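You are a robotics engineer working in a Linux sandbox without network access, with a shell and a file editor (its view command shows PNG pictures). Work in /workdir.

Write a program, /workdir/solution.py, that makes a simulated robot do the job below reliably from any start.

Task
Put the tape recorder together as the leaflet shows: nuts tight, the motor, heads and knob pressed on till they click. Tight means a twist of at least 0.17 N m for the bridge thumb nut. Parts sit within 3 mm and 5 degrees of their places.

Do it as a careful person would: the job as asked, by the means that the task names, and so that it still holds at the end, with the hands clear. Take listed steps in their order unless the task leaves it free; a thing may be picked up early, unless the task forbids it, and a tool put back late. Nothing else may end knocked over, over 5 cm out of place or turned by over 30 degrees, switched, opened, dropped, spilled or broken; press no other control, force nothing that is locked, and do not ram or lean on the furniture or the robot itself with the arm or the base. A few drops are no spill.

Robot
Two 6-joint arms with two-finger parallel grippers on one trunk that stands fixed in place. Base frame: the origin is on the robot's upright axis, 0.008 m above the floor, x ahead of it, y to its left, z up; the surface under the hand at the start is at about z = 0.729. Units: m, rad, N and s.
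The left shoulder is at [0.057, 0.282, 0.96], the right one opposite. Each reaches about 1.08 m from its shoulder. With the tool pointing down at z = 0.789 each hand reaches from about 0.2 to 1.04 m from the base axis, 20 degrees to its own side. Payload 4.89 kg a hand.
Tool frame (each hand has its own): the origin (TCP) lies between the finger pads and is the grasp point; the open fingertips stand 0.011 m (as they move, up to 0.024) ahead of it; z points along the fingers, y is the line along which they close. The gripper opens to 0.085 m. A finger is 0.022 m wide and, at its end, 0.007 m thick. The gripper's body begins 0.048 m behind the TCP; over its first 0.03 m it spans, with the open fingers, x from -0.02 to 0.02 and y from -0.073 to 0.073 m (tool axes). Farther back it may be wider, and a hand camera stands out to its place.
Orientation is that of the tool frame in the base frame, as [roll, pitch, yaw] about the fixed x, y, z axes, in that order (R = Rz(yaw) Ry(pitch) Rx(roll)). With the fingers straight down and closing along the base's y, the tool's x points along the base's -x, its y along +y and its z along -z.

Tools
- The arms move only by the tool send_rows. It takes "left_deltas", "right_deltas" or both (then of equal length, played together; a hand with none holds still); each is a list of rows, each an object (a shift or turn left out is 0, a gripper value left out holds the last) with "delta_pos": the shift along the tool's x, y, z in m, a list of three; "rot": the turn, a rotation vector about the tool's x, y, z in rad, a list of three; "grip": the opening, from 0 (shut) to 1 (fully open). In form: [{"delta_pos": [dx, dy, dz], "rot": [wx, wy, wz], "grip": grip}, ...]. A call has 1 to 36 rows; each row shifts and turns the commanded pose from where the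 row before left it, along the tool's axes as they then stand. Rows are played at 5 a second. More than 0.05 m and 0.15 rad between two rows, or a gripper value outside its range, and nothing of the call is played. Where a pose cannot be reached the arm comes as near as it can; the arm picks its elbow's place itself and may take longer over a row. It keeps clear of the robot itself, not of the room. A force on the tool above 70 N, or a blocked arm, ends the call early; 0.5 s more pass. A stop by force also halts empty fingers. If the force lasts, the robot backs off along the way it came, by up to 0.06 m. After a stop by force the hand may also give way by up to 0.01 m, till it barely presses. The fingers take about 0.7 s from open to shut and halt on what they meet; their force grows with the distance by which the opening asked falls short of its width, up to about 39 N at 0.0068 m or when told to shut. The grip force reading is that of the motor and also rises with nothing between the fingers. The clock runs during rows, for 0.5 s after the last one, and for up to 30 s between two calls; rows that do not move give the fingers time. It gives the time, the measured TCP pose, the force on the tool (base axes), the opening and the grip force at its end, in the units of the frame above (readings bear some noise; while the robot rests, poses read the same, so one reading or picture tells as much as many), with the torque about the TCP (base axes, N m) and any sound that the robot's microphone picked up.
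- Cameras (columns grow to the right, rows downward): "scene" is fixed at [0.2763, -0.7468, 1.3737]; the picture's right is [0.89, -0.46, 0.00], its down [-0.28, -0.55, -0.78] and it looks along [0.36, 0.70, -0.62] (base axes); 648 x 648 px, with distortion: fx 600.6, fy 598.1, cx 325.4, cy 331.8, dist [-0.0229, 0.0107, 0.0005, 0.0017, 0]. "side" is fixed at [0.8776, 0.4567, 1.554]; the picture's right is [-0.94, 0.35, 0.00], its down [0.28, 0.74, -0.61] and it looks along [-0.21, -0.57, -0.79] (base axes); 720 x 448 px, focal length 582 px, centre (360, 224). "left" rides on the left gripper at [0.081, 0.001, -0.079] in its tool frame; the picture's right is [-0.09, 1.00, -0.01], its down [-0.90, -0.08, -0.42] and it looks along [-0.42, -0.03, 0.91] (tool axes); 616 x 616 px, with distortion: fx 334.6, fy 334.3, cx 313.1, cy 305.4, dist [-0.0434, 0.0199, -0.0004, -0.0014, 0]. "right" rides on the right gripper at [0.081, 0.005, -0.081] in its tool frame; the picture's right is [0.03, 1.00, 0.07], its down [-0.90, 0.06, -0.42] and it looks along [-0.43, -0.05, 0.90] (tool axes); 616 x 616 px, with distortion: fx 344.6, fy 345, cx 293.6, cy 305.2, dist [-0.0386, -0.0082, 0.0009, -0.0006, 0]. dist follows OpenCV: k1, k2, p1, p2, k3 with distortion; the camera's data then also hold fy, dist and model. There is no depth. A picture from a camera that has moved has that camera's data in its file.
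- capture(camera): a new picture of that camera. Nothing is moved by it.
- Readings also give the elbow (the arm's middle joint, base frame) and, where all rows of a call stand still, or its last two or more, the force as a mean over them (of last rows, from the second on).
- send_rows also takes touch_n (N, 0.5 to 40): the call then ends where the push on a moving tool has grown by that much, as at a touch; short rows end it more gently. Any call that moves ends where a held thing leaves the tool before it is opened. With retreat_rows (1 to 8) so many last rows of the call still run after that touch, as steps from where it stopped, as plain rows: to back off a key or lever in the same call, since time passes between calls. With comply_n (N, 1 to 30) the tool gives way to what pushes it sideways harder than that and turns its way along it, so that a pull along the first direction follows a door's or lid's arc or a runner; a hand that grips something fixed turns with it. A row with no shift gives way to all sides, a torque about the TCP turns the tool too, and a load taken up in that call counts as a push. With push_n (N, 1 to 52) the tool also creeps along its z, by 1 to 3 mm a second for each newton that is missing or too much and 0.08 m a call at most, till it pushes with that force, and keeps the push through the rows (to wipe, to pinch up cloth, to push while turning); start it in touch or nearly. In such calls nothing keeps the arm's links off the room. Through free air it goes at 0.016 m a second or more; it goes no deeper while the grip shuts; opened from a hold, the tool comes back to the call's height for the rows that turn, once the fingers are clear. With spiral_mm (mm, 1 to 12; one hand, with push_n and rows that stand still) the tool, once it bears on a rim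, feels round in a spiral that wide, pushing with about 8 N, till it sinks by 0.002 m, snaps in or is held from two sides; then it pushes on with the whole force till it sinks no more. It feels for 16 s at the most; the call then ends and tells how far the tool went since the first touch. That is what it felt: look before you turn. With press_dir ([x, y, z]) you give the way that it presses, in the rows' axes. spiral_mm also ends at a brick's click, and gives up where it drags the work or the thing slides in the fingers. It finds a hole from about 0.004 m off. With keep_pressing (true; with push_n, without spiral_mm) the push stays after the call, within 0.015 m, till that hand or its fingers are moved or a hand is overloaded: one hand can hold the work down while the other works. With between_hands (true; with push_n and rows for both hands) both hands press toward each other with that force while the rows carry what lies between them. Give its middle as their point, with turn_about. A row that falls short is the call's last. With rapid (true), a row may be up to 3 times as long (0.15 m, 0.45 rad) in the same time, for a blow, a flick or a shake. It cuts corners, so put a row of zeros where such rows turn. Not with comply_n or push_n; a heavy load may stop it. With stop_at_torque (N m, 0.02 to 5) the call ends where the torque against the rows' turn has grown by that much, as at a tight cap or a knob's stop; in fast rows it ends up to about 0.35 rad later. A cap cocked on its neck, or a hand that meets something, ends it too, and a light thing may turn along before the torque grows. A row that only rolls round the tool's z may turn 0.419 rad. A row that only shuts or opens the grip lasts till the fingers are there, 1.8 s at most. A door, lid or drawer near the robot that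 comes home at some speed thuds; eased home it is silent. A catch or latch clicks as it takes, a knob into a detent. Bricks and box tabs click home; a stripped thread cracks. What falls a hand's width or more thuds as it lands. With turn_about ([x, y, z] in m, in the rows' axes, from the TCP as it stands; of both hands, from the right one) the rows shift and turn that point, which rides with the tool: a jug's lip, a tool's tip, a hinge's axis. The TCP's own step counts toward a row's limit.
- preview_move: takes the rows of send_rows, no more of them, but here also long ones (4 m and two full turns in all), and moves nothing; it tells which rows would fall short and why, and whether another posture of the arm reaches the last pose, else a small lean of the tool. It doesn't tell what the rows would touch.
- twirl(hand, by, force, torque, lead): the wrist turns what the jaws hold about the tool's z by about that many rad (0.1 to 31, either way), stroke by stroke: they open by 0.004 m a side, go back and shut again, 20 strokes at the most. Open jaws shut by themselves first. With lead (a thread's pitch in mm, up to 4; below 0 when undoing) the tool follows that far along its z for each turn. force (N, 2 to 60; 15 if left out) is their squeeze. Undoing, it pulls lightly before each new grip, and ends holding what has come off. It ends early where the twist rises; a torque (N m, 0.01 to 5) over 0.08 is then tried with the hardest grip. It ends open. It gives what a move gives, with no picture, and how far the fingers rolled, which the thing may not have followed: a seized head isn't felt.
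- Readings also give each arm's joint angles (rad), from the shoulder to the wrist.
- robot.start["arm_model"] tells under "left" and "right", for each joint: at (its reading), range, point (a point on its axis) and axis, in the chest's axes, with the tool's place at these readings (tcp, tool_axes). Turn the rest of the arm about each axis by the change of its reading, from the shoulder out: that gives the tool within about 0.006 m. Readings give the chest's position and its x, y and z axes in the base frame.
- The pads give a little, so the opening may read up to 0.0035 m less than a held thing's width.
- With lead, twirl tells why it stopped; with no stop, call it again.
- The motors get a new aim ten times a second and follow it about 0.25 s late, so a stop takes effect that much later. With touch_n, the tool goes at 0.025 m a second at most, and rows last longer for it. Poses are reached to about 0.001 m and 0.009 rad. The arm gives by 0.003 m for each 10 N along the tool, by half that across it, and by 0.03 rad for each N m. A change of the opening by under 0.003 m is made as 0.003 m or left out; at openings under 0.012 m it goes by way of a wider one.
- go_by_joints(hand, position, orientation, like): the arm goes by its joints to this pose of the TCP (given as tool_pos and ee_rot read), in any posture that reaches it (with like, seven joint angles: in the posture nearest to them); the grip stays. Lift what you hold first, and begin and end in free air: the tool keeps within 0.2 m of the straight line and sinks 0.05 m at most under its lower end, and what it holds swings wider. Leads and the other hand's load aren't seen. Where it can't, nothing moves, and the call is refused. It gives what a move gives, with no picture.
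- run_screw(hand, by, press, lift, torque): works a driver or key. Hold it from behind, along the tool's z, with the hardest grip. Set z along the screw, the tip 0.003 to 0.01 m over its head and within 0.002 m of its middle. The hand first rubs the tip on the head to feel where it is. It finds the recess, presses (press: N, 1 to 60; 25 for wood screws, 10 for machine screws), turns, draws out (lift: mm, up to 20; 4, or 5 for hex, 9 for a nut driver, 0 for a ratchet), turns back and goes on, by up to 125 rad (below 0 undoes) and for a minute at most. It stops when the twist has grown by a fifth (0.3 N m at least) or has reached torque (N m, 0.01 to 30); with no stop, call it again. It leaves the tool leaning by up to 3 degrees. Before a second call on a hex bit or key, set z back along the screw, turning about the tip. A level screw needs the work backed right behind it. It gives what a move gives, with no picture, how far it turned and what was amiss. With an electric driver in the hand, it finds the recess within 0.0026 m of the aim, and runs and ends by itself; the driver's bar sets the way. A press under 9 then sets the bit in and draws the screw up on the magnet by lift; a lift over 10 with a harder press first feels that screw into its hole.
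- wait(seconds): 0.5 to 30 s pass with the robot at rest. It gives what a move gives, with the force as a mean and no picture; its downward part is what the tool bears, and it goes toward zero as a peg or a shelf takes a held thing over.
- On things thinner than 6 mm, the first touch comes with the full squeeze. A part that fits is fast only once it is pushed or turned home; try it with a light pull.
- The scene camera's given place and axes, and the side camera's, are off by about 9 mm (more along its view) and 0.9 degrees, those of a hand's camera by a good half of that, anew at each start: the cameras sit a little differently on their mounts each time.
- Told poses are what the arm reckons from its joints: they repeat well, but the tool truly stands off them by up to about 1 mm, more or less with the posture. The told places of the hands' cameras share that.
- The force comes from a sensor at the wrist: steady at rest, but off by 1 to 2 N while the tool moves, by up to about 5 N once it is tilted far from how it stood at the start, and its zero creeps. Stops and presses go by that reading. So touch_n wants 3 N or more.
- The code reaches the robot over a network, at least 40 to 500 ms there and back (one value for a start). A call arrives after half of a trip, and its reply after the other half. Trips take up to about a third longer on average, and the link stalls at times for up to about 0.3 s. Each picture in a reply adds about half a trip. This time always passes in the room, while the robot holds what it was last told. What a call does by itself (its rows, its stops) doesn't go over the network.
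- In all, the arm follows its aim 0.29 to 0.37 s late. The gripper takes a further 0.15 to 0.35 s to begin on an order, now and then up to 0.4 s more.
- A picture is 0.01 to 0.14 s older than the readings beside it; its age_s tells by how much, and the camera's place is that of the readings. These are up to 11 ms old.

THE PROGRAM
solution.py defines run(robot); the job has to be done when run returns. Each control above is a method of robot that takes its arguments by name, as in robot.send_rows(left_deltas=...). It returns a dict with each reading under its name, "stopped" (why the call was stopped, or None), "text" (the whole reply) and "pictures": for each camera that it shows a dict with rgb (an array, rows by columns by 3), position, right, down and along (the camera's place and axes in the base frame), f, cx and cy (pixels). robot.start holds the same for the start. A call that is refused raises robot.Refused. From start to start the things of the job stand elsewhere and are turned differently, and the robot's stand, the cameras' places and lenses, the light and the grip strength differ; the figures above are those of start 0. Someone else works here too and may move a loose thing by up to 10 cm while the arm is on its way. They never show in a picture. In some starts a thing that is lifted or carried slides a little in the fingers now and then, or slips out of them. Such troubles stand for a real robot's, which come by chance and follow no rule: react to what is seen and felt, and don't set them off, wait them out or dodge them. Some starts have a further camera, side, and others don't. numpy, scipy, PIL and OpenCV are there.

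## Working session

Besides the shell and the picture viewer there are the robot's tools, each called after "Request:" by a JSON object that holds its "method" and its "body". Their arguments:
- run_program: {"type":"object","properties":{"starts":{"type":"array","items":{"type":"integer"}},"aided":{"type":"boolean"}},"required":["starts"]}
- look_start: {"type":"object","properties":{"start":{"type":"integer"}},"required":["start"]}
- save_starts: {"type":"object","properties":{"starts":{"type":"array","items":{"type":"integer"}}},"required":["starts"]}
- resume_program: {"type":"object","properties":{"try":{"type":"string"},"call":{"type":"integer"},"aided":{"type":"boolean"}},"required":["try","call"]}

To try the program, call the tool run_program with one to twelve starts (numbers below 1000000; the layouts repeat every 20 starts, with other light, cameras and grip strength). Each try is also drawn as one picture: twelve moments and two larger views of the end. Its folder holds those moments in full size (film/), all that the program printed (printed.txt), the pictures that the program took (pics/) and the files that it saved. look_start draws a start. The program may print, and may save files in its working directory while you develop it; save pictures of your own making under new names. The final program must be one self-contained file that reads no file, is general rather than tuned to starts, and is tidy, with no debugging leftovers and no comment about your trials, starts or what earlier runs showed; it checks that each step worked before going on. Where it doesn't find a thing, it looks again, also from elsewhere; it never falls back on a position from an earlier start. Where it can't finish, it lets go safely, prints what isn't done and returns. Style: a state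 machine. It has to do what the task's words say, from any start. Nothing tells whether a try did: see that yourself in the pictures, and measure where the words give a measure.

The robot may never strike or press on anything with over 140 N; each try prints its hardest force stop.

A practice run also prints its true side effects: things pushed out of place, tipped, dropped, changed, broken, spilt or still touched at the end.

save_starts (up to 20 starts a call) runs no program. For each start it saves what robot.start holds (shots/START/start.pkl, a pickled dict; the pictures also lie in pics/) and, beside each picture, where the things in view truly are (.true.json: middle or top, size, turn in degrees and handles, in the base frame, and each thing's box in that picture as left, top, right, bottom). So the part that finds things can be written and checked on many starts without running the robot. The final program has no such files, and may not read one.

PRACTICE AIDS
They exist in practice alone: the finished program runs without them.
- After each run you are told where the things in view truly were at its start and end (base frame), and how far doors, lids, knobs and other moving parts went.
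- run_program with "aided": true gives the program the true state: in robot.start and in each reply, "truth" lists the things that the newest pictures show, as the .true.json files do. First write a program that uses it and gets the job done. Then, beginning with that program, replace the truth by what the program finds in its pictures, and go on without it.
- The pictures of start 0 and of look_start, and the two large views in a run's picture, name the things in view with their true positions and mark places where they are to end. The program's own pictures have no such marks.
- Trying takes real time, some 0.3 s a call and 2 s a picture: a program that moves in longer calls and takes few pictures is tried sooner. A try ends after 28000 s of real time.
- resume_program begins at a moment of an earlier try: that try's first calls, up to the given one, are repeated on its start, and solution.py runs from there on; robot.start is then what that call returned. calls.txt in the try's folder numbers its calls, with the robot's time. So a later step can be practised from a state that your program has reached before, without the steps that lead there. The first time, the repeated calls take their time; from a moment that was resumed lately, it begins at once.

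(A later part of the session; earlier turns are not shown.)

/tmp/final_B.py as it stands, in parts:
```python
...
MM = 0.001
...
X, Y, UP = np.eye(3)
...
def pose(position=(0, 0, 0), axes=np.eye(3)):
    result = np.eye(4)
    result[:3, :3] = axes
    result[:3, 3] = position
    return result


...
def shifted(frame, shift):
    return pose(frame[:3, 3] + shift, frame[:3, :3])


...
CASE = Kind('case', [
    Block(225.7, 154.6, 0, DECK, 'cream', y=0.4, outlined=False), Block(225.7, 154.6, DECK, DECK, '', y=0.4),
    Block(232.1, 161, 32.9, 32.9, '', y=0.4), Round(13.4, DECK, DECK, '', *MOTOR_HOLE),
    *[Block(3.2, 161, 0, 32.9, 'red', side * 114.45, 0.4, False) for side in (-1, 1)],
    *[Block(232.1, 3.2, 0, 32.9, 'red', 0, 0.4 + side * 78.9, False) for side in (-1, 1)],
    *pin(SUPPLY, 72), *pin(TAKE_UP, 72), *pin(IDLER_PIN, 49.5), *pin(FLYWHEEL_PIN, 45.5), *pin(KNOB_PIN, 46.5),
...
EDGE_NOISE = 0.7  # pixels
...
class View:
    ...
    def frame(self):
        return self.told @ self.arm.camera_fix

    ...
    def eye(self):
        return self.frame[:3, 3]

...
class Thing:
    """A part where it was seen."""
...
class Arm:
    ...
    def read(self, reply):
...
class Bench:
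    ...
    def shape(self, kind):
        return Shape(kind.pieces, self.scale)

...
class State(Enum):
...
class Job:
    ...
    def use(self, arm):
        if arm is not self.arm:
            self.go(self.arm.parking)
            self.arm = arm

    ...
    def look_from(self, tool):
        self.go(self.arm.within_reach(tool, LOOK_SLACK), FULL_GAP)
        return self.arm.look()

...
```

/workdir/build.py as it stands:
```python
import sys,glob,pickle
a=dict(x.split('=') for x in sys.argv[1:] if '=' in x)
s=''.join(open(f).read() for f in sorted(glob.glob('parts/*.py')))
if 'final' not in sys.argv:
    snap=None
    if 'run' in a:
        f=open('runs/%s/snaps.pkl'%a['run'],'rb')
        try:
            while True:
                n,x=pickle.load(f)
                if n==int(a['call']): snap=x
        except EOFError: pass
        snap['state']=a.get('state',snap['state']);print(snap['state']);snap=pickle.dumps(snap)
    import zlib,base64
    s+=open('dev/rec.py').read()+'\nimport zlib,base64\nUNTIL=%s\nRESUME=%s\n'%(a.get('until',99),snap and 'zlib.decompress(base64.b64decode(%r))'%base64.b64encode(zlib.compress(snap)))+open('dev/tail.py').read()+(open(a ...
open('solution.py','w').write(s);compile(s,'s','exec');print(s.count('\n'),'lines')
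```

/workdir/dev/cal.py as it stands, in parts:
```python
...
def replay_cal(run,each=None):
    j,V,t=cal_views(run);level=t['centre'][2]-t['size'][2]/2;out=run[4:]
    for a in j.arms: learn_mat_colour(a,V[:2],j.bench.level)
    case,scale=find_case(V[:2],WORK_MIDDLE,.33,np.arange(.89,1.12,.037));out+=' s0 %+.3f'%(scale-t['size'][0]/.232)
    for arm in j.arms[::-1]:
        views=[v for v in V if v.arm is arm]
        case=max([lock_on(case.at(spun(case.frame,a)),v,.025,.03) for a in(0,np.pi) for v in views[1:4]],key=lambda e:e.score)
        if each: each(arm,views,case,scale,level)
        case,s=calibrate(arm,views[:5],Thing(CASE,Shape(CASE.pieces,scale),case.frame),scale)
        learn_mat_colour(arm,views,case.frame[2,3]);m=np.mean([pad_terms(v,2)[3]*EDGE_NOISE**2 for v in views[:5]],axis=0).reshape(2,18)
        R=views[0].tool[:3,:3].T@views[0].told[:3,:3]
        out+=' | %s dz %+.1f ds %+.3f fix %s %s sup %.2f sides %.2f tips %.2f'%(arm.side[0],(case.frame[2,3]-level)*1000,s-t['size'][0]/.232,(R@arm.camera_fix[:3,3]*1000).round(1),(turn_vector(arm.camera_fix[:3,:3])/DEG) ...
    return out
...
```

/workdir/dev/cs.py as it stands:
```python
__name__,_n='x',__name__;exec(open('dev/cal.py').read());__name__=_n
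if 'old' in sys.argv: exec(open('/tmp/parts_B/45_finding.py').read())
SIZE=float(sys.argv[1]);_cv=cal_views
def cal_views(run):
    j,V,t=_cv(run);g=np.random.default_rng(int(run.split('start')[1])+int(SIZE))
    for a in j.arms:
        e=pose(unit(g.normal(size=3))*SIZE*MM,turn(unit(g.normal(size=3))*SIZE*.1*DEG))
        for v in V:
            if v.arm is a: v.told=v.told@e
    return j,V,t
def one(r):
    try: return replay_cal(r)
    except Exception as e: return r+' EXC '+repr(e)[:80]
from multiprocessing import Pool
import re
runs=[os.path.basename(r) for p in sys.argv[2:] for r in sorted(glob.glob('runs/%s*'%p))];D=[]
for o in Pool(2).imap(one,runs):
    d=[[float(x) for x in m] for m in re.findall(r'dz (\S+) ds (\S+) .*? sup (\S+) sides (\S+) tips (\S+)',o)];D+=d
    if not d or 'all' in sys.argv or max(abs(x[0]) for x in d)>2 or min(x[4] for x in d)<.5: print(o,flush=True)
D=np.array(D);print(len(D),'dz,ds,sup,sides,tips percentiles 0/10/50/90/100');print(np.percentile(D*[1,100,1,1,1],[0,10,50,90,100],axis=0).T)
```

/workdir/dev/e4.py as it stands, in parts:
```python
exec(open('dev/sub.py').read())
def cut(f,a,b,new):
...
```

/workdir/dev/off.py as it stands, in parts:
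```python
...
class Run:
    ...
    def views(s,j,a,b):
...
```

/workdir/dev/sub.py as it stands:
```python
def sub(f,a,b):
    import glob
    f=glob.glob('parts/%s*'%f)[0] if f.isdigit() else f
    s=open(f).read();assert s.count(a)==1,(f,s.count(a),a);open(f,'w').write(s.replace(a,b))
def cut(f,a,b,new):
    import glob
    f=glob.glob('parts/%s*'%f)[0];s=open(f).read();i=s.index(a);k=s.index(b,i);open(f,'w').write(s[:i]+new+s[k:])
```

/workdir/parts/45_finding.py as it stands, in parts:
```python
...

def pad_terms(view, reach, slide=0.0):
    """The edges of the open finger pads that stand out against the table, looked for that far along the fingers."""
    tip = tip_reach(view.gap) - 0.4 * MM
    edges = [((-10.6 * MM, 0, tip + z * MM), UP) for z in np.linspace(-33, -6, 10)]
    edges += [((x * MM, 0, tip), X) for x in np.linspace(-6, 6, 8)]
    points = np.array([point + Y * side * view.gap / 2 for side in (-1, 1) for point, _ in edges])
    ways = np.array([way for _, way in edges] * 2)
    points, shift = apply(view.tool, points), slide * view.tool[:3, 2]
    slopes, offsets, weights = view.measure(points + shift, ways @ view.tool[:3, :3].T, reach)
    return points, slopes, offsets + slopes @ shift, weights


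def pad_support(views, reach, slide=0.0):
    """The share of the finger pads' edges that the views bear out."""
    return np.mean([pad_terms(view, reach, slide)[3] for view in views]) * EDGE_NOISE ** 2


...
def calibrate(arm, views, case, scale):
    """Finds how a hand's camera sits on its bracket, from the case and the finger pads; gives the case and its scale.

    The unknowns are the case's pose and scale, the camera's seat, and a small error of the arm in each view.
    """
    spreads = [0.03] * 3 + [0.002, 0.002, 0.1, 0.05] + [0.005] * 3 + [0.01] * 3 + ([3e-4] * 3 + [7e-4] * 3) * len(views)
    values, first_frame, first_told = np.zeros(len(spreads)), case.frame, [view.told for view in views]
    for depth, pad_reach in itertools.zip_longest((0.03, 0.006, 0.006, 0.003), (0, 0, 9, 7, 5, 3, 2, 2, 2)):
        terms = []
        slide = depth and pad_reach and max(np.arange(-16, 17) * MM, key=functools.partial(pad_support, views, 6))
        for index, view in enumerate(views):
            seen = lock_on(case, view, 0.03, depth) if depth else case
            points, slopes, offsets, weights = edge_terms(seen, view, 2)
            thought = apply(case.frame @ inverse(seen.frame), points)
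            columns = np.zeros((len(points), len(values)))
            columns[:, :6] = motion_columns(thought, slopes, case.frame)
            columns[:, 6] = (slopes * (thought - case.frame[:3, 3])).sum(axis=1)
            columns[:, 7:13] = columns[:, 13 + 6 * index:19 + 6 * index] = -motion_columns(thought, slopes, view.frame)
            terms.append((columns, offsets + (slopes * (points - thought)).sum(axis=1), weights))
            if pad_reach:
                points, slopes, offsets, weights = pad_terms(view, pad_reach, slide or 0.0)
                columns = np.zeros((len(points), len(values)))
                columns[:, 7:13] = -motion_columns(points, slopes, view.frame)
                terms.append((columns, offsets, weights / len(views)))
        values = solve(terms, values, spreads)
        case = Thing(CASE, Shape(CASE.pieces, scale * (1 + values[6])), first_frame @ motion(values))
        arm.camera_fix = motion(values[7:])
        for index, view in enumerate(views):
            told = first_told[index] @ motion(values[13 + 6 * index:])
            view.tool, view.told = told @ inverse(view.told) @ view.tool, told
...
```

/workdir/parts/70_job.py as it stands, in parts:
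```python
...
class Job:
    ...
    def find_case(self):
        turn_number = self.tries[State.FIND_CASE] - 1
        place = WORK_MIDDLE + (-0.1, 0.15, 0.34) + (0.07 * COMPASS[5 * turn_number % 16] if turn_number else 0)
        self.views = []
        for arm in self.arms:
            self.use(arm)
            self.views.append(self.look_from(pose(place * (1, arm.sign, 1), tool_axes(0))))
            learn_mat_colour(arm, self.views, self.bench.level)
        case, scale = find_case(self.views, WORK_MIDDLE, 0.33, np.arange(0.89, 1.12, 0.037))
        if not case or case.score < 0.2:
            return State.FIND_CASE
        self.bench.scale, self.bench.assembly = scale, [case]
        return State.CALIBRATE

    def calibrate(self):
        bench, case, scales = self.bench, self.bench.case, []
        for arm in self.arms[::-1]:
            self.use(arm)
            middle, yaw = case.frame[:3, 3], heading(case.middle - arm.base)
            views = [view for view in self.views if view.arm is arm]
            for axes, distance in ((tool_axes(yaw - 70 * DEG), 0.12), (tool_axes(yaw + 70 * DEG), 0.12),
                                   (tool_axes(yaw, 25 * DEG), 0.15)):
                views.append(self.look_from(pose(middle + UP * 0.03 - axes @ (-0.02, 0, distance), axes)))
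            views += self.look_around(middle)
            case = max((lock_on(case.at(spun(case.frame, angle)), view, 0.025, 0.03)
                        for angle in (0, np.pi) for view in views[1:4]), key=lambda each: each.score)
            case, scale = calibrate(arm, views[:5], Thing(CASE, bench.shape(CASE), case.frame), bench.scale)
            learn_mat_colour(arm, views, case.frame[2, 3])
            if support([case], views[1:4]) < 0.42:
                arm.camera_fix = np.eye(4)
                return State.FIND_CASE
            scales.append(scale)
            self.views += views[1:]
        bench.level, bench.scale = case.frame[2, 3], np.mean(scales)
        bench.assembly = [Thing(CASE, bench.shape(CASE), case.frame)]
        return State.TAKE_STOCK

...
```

```bash
cd /workdir && python - <<'E'
exec(open('dev/sub.py').read())
sub('45','''    for depth, pad_reach in itertools.zip_longest((0.03, 0.006, 0.006, 0.003), (0, 0, 9, 7, 5, 3, 2, 2, 2)):
        terms = []
        slide = depth and pad_reach and max(np.arange(-16, 17) * MM, key=functools.partial(pad_support, views, 6))
''','''    for depth, pad_reach in zip((0.03, 0.006, 0.006, 0.003, 0, 0, 0, 0, 0), (0, 0, 9, 7, 5, 3, 2, 2, 2)):
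        terms, slide = [], pad_slide(views) if depth and pad_reach else 0.0
''')
sub('45','pad_terms(view, pad_reach, slide or 0.0)\n','pad_terms(view, pad_reach, slide)\n')
sub('45','def pad_terms(view, reach, slide=0.0):','def pad_terms(view, reach, slide):')
sub('45','''def pad_support(views, reach, slide=0.0):
    """The share of the finger pads' edges that the views bear out."""
    return np.mean([pad_terms(view, reach, slide)[3] for view in views]) * EDGE_NOISE ** 2
''','''def pad_slide(views):
    """How far along the fingers the views show the pads from where they are thought to be."""
    return max(np.arange(-16, 17) * MM, key=lambda slide: sum(pad_terms(view, 6, slide)[3].sum() for view in views))
''')
sub('70','''            self.use(arm)
            self.views.append(self.look_from(pose(place''','''            self.use(arm)
            arm.camera_fix = np.eye(4)
            self.views.append(self.look_from(pose(place''')
sub('70','''    def calibrate(self):
        bench, case, scales = self.bench, self.bench.case, []
''','''    def calibrate(self):
        """Calibrates each hand's camera on the case, whose level the two have to agree on."""
        bench, case, levels, scales = self.bench, self.bench.case, [], []
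''')
sub('70','''                arm.camera_fix = np.eye(4)
                return State.FIND_CASE
            scales.append(scale)
            self.views += views[1:]
        bench.level, bench.scale = case.frame[2, 3], np.mean(scales)
        bench.assembly = [Thing(CASE, bench.shape(CASE), case.frame)]
''','''                return State.FIND_CASE
            levels.append(case.frame[2, 3])
            scales.append(scale)
            self.views += views[1:]
        if np.ptp(levels) > 0.003 * self.tries[State.CALIBRATE]:
            return State.FIND_CASE
        bench.level, bench.scale = np.mean(levels), np.mean(scales)
        bench.assembly = [Thing(CASE, bench.shape(CASE), shifted(case.frame, UP * (bench.level - levels[-1])))]
''')
E
awk 'length>120{print FILENAME":"FNR}' parts/*.py; python dev/cs.py 0 037_start3008 037_start3005 all | cut -c1-250
cat > dev/knob.py <<'E'
import cv2,numpy as np,glob,os,sys
ims=[]
for r in sorted(glob.glob('runs/%s_*'%sys.argv[1])):
    fs=sorted(glob.glob(r+'/pics/*.png'),key=lambda f:int(os.path.basename(f).split('_')[0]))
    for f in fs[-2:]:
        i=cv2.imread(f);h,w=i.shape[:2];k=int(h*.13);i=cv2.resize(i[h//2-k:h//2+k,w//2-k:w//2+k][::-1,::-1],(250,250),interpolation=cv2.INTER_CUBIC)
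        cv2.putText(i,r.split('start')[1],(3,16),0,.6,(0,255,255),2);ims.append(i)
while len(ims)%6: ims.append(ims[0]*0)
cv2.imwrite('v/a.png',np.vstack([np.hstack(ims[k:k+6]) for k in range(0,len(ims),6)]))
E
python dev/knob.py 037
```

```text
037_start3008 EXC TypeError("pad_terms() missing 1 required positional argument: 'slide'")
037_start3005 EXC TypeError("pad_terms() missing 1 required positional argument: 'slide'")
0 dz,ds,sup,sides,tips percentiles 0/10/50/90/100Traceback (most recent call last):
  File "/workdir/dev/cs.py", line 20, in <module>
    D=np.array(D);print(len(D),'dz,ds,sup,sides,tips percentiles 0/10/50/90/100');print(np.percentile(D*[1,100,1,1,1],[0,10,50,90,100],axis=0).T)
                                                                                                      ~^~~~~~~~~~~~~~
ValueError: operands could not be broadcast together with shapes (0,) (5,) 
```

View /workdir/v/a.png

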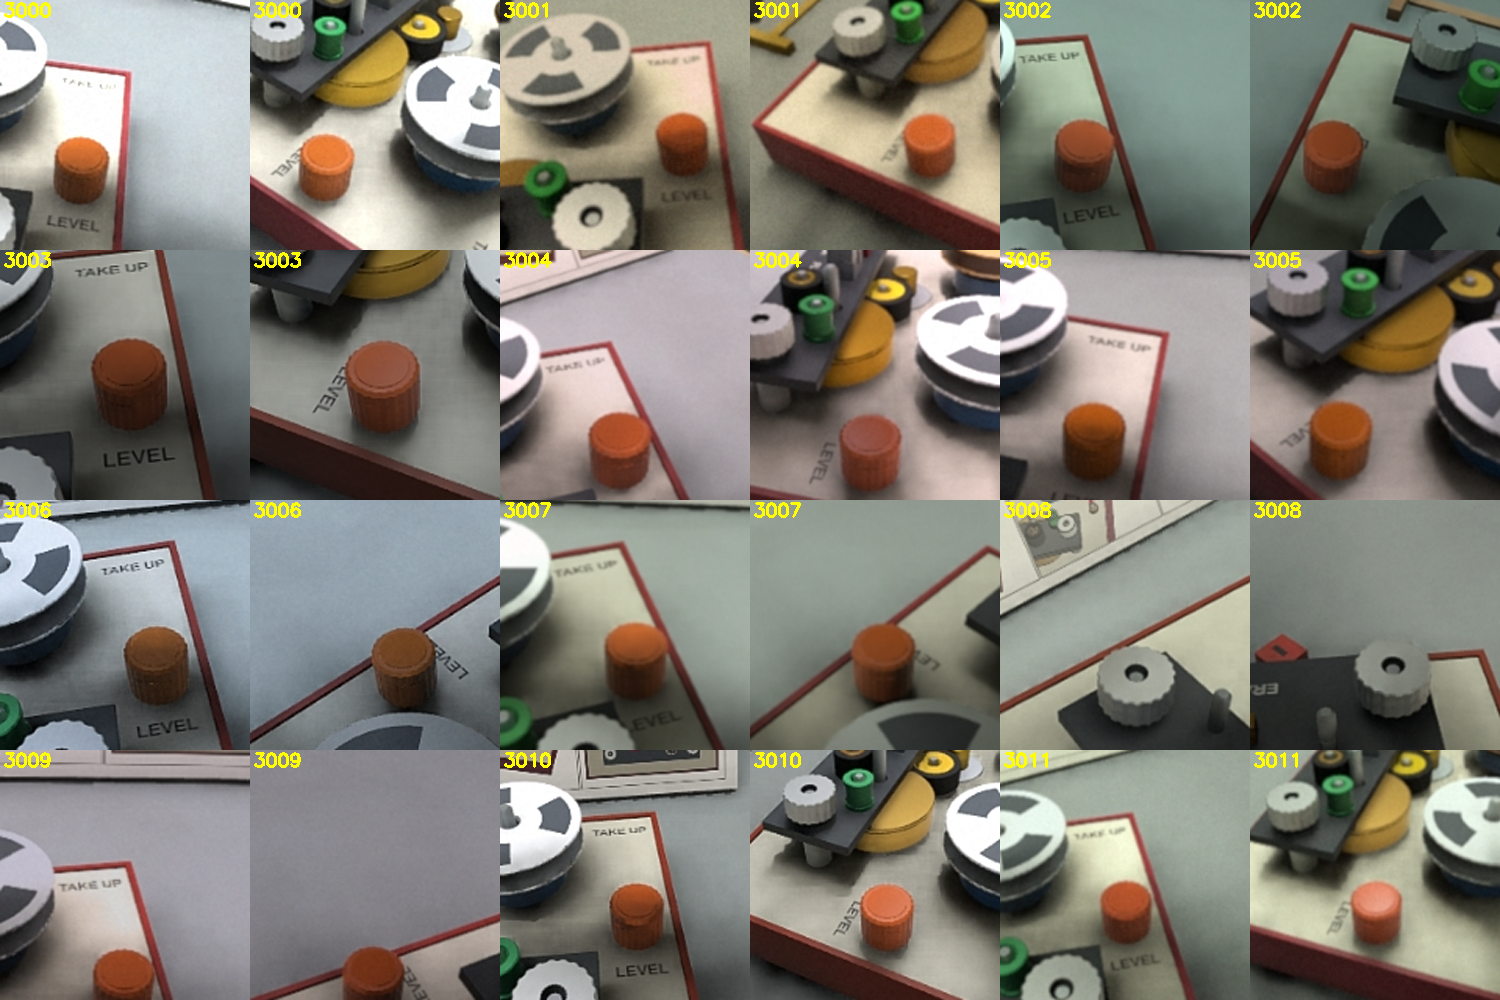

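```bash
cd /workdir && sed -i 's/pad_terms(v,2)/pad_terms(v,2,0.)/' dev/cal.py && python dev/cs.py 0 037_start3008 037_start3005 all | cut -c1-250; grep -n "pad_terms" parts/*.py; python build.py final && python -c "import solution" && cp solution.py /tmp/final_C.py && cp -r parts /tmp/parts_C; cat dev/lf.py
```

```text
start3008 s0 +0.040 | r dz +0.9 ds -0.008 fix [ 0.7  0.3 -1.7] [-0.7  0.4  0.2] sup 0.73 sides 0.93 tips 0.92 | l dz -1.1 ds -0.002 fix [-8.3 -2.   5.7] [-0.3 -0.2  0.5] sup 0.76 sides 0.90 tips 0.97
start3005 s0 -0.037 | r dz -0.2 ds +0.001 fix [ 1.5 -4.7  3.6] [-0.2  0.5 -0.2] sup 0.72 sides 0.91 tips 0.93 | l dz +2.1 ds -0.002 fix [-6.8 -8.5 -0. ] [-0.2 -0.   0.5] sup 0.75 sides 0.94 tips 0.96
4 dz,ds,sup,sides,tips percentiles 0/10/50/90/100
[[-1.1 -0.8  0.3  1.7  2.1]
 [-0.8 -0.6 -0.2  0.   0.1]
 [ 0.7  0.7  0.7  0.8  0.8]
 [ 0.9  0.9  0.9  0.9  0.9]
 [ 0.9  0.9  0.9  1.   1. ]]
parts/45_finding.py:81:def pad_terms(view, reach, slide):
parts/45_finding.py:95:    return max(np.arange(-16, 17) * MM, key=lambda slide: sum(pad_terms(view, 6, slide)[3].sum() for view in views))
parts/45_finding.py:127:                points, slopes, offsets, weights = pad_terms(view, pad_reach, slide)
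2075 lines
exec(open('dev/logs.py').read())
import os
ref=cv2.imread('v/leaf.png')
# stitch a reference from the tiles of leaf.png
tiles=[ref[r*450:(r+1)*450,c*495:(c+1)*495] for r in range(3) for c in range(4)]
S=cv2.SIFT_create();bf=cv2.BFMatcher()
def feats(im,det=S): return det.detectAndCompute(cv2.cvtColor(im,cv2.COLOR_BGR2GRAY),None)
def homog(fa,fb,th=3):
    if fa[1] is None or len(fa[0])<8: return None,0
    m=[a for a,b in bf.knnMatch(fa[1],fb[1],2) if a.distance<.8*b.distance]
    if len(m)<8: return None,0
    A=np.float32([fa[0][x.queryIdx].pt for x in m]);B=np.float32([fb[0][x.trainIdx].pt for x in m])
    H,ok=cv2.findHomography(A,B,cv2.RANSAC,th,maxIters=8000)
    return H,0 if H is None else len(np.unique(np.rint(B[ok[:,0]>0]/8),axis=0))
sc=cv2.imread('shots/1/pics/000_scene.png')
H0=cv2.getPerspectiveTransform(np.float32([(523,325),(388,541),(549,577),(655,291)]),np.float32([(0,400),(400,400),(400,0),(0,40)]))
R=cv2.warpPerspective(sc,H0,(400,400),flags=cv2.INTER_CUBIC);fr=feats(R)
ims=[]
for n in sorted(map(int,os.listdir('shots'))):
    best=(0,None)
    for cam in('scene','side'):
        f='shots/%d/pics/000_%s.png'%(n,cam)
        if not os.path.exists(f): continue
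        im=cv2.imread(f);A=cv2.AffineFeature_create(cv2.SIFT_create(900),4)
        H,k=homog(feats(im,A),fr,4)
        if k>best[0]: best=k,cv2.warpPerspective(im,H,(400,400),flags=cv2.INTER_CUBIC)
    if best[0]>=12:
        im=cv2.resize(best[1][50:],(330,290));cv2.putText(im,'%d'%n,(3,285),0,.7,(0,0,255),2);ims.append(im)
    print(n,best[0],end='; ')
sheet(ims,6)
```

Request:
{"method": "run_program", "body": {"starts": [3008,3012]}}

```text
start 3008: the program ran to its end; ended at 2076 s after 892 calls; force stops 0; side effects: none; picture: runs/041_start3008/film.png
truly, at the start (base frame, m): tape recorder case middle [0.679, -0.028, 0.78], turned 173.0 degrees; capstan flywheel middle [0.564, 0.168, 0.765], turned 58.0 degrees; idler wheel middle [0.483, 0.085, 0.751], turned -71.0 degrees; reel platter middle [0.511, 0.235, 0.754], turned -128.0 degrees; reel platter middle [0.752, -0.253, 0.754], turned -170.0 degrees; head bridge middle [0.491, -0.095, 0.764], turned -76.0 degrees; pinch roller middle [0.722, -0.378, 0.751], turned 78.0 degrees; tape guide middle [0.545, -0.253, 0.752], turned -82.0 degrees; tape guide middle [0.77, -0.39, 0.752], turned 75.0 degrees; full tape reel middle [0.672, -0.263, 0.751], turned 100.0 degrees; empty tape reel middle [0.663, -0.397, 0.751], turned -95.0 degrees; tape motor middle [0.685, 0.25, 0.76], turned 49.0 degrees; bridge thumb nut middle [0.689, 0.13, 0.752], turned -64.0 degrees; bridge thumb nut middle [0.453, 0.2, 0.752], turned 162.0 degrees; erase head middle [0.721, 0.074, 0.751], turned -143.0 degrees; play head middle [0.795, -0.268, 0.751], turned 94.0 degrees
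truly, at the end (base frame, m): tape recorder case middle [0.678, -0.026, 0.78], turned 173.0 degrees; capstan flywheel middle [0.648, 0.003, 0.798], turned 23.0 degrees; idler wheel middle [0.685, -0.015, 0.784], turned -71.0 degrees; reel platter middle [0.626, -0.06, 0.786], turned -164.0 degrees; reel platter middle [0.721, -0.071, 0.786], turned -157.0 degrees; head bridge middle [0.682, 0.01, 0.804], turned 173.0 degrees; pinch roller middle [0.65, 0.015, 0.806], turned 165.0 degrees; tape guide middle [0.73, -0.008, 0.806], turned -102.0 degrees; tape guide middle [0.627, 0.004, 0.806], turned 109.0 degrees; full tape reel middle [0.721, -0.072, 0.801], turned 114.0 degrees; empty tape reel middle [0.626, -0.061, 0.801], turned -62.0 degrees; tape motor middle [0.705, -0.025, 0.772], turned 167.0 degrees; bridge thumb nut middle [0.751, 0.005, 0.807], turned 65.0 degrees; bridge thumb nut middle [0.613, 0.021, 0.807], turned -101.0 degrees; erase head middle [0.708, -0.001, 0.808], turned 173.0 degrees; play head middle [0.681, 0.003, 0.808], turned 173.0 degrees

start 3012: the program ran to its end; ended at 2013 s after 1003 calls; force stops 0; side effects: none; picture: runs/041_start3012/film.png
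truly, at the start (base frame, m): tape recorder case middle [0.715, -0.001, 0.777], turned -99.0 degrees; capstan flywheel middle [0.693, 0.318, 0.762], turned -12.0 degrees; idler wheel middle [0.697, 0.208, 0.747], turned -155.0 degrees; reel platter middle [0.593, -0.18, 0.75], turned 106.0 degrees; reel platter middle [0.84, 0.154, 0.75], turned 8.0 degrees; head bridge middle [0.573, -0.039, 0.76], turned 90.0 degrees; pinch roller middle [0.509, -0.304, 0.747], turned 117.0 degrees; tape guide middle [0.627, -0.223, 0.748], turned 78.0 degrees; tape guide middle [0.489, -0.072, 0.748], turned 134.0 degrees; full tape reel middle [0.539, -0.234, 0.747], turned 161.0 degrees; empty tape reel middle [0.739, -0.182, 0.747], turned 123.0 degrees; tape motor middle [0.867, 0.299, 0.756], turned 23.0 degrees; bridge thumb nut middle [0.479, 0.043, 0.747], turned -19.0 degrees; bridge thumb nut middle [0.55, 0.238, 0.748], turned 111.0 degrees; erase head middle [0.868, -0.2, 0.747], turned -64.0 degrees; play head middle [0.834, -0.06, 0.747], turned 85.0 degrees
truly, at the end (base frame, m): tape recorder case middle [0.715, -0.001, 0.777], turned -99.0 degrees; capstan flywheel middle [0.682, -0.031, 0.797], turned -1.0 degrees; idler wheel middle [0.703, 0.007, 0.783], turned -90.0 degrees; reel platter middle [0.748, -0.058, 0.785], turned 117.0 degrees; reel platter middle [0.765, 0.043, 0.785], turned -12.0 degrees; head bridge middle [0.676, 0.006, 0.804], turned -99.0 degrees; pinch roller middle [0.67, -0.029, 0.806], turned 105.0 degrees; tape guide middle [0.68, -0.053, 0.806], turned 128.0 degrees; tape guide middle [0.698, 0.056, 0.806], turned 58.0 degrees; full tape reel middle [0.765, 0.043, 0.8], turned 172.0 degrees; empty tape reel middle [0.749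, -0.059, 0.8], turned 84.0 degrees; tape motor middle [0.715, 0.028, 0.77], turned 3.0 degrees; bridge thumb nut middle [0.662, -0.068, 0.807], turned -2.0 degrees; bridge thumb nut middle [0.685, 0.078, 0.807], turned 50.0 degrees; erase head middle [0.689, 0.033, 0.808], turned -99.0 degrees; play head middle [0.685, 0.004, 0.808], turned -99.0 degrees
```

```bash
cd /workdir && cmp solution.py /tmp/final_C.py && echo same; ls runs | tail -4
```

```text
same
037_start3011
038_start3008
041_start3008
041_start3012
```

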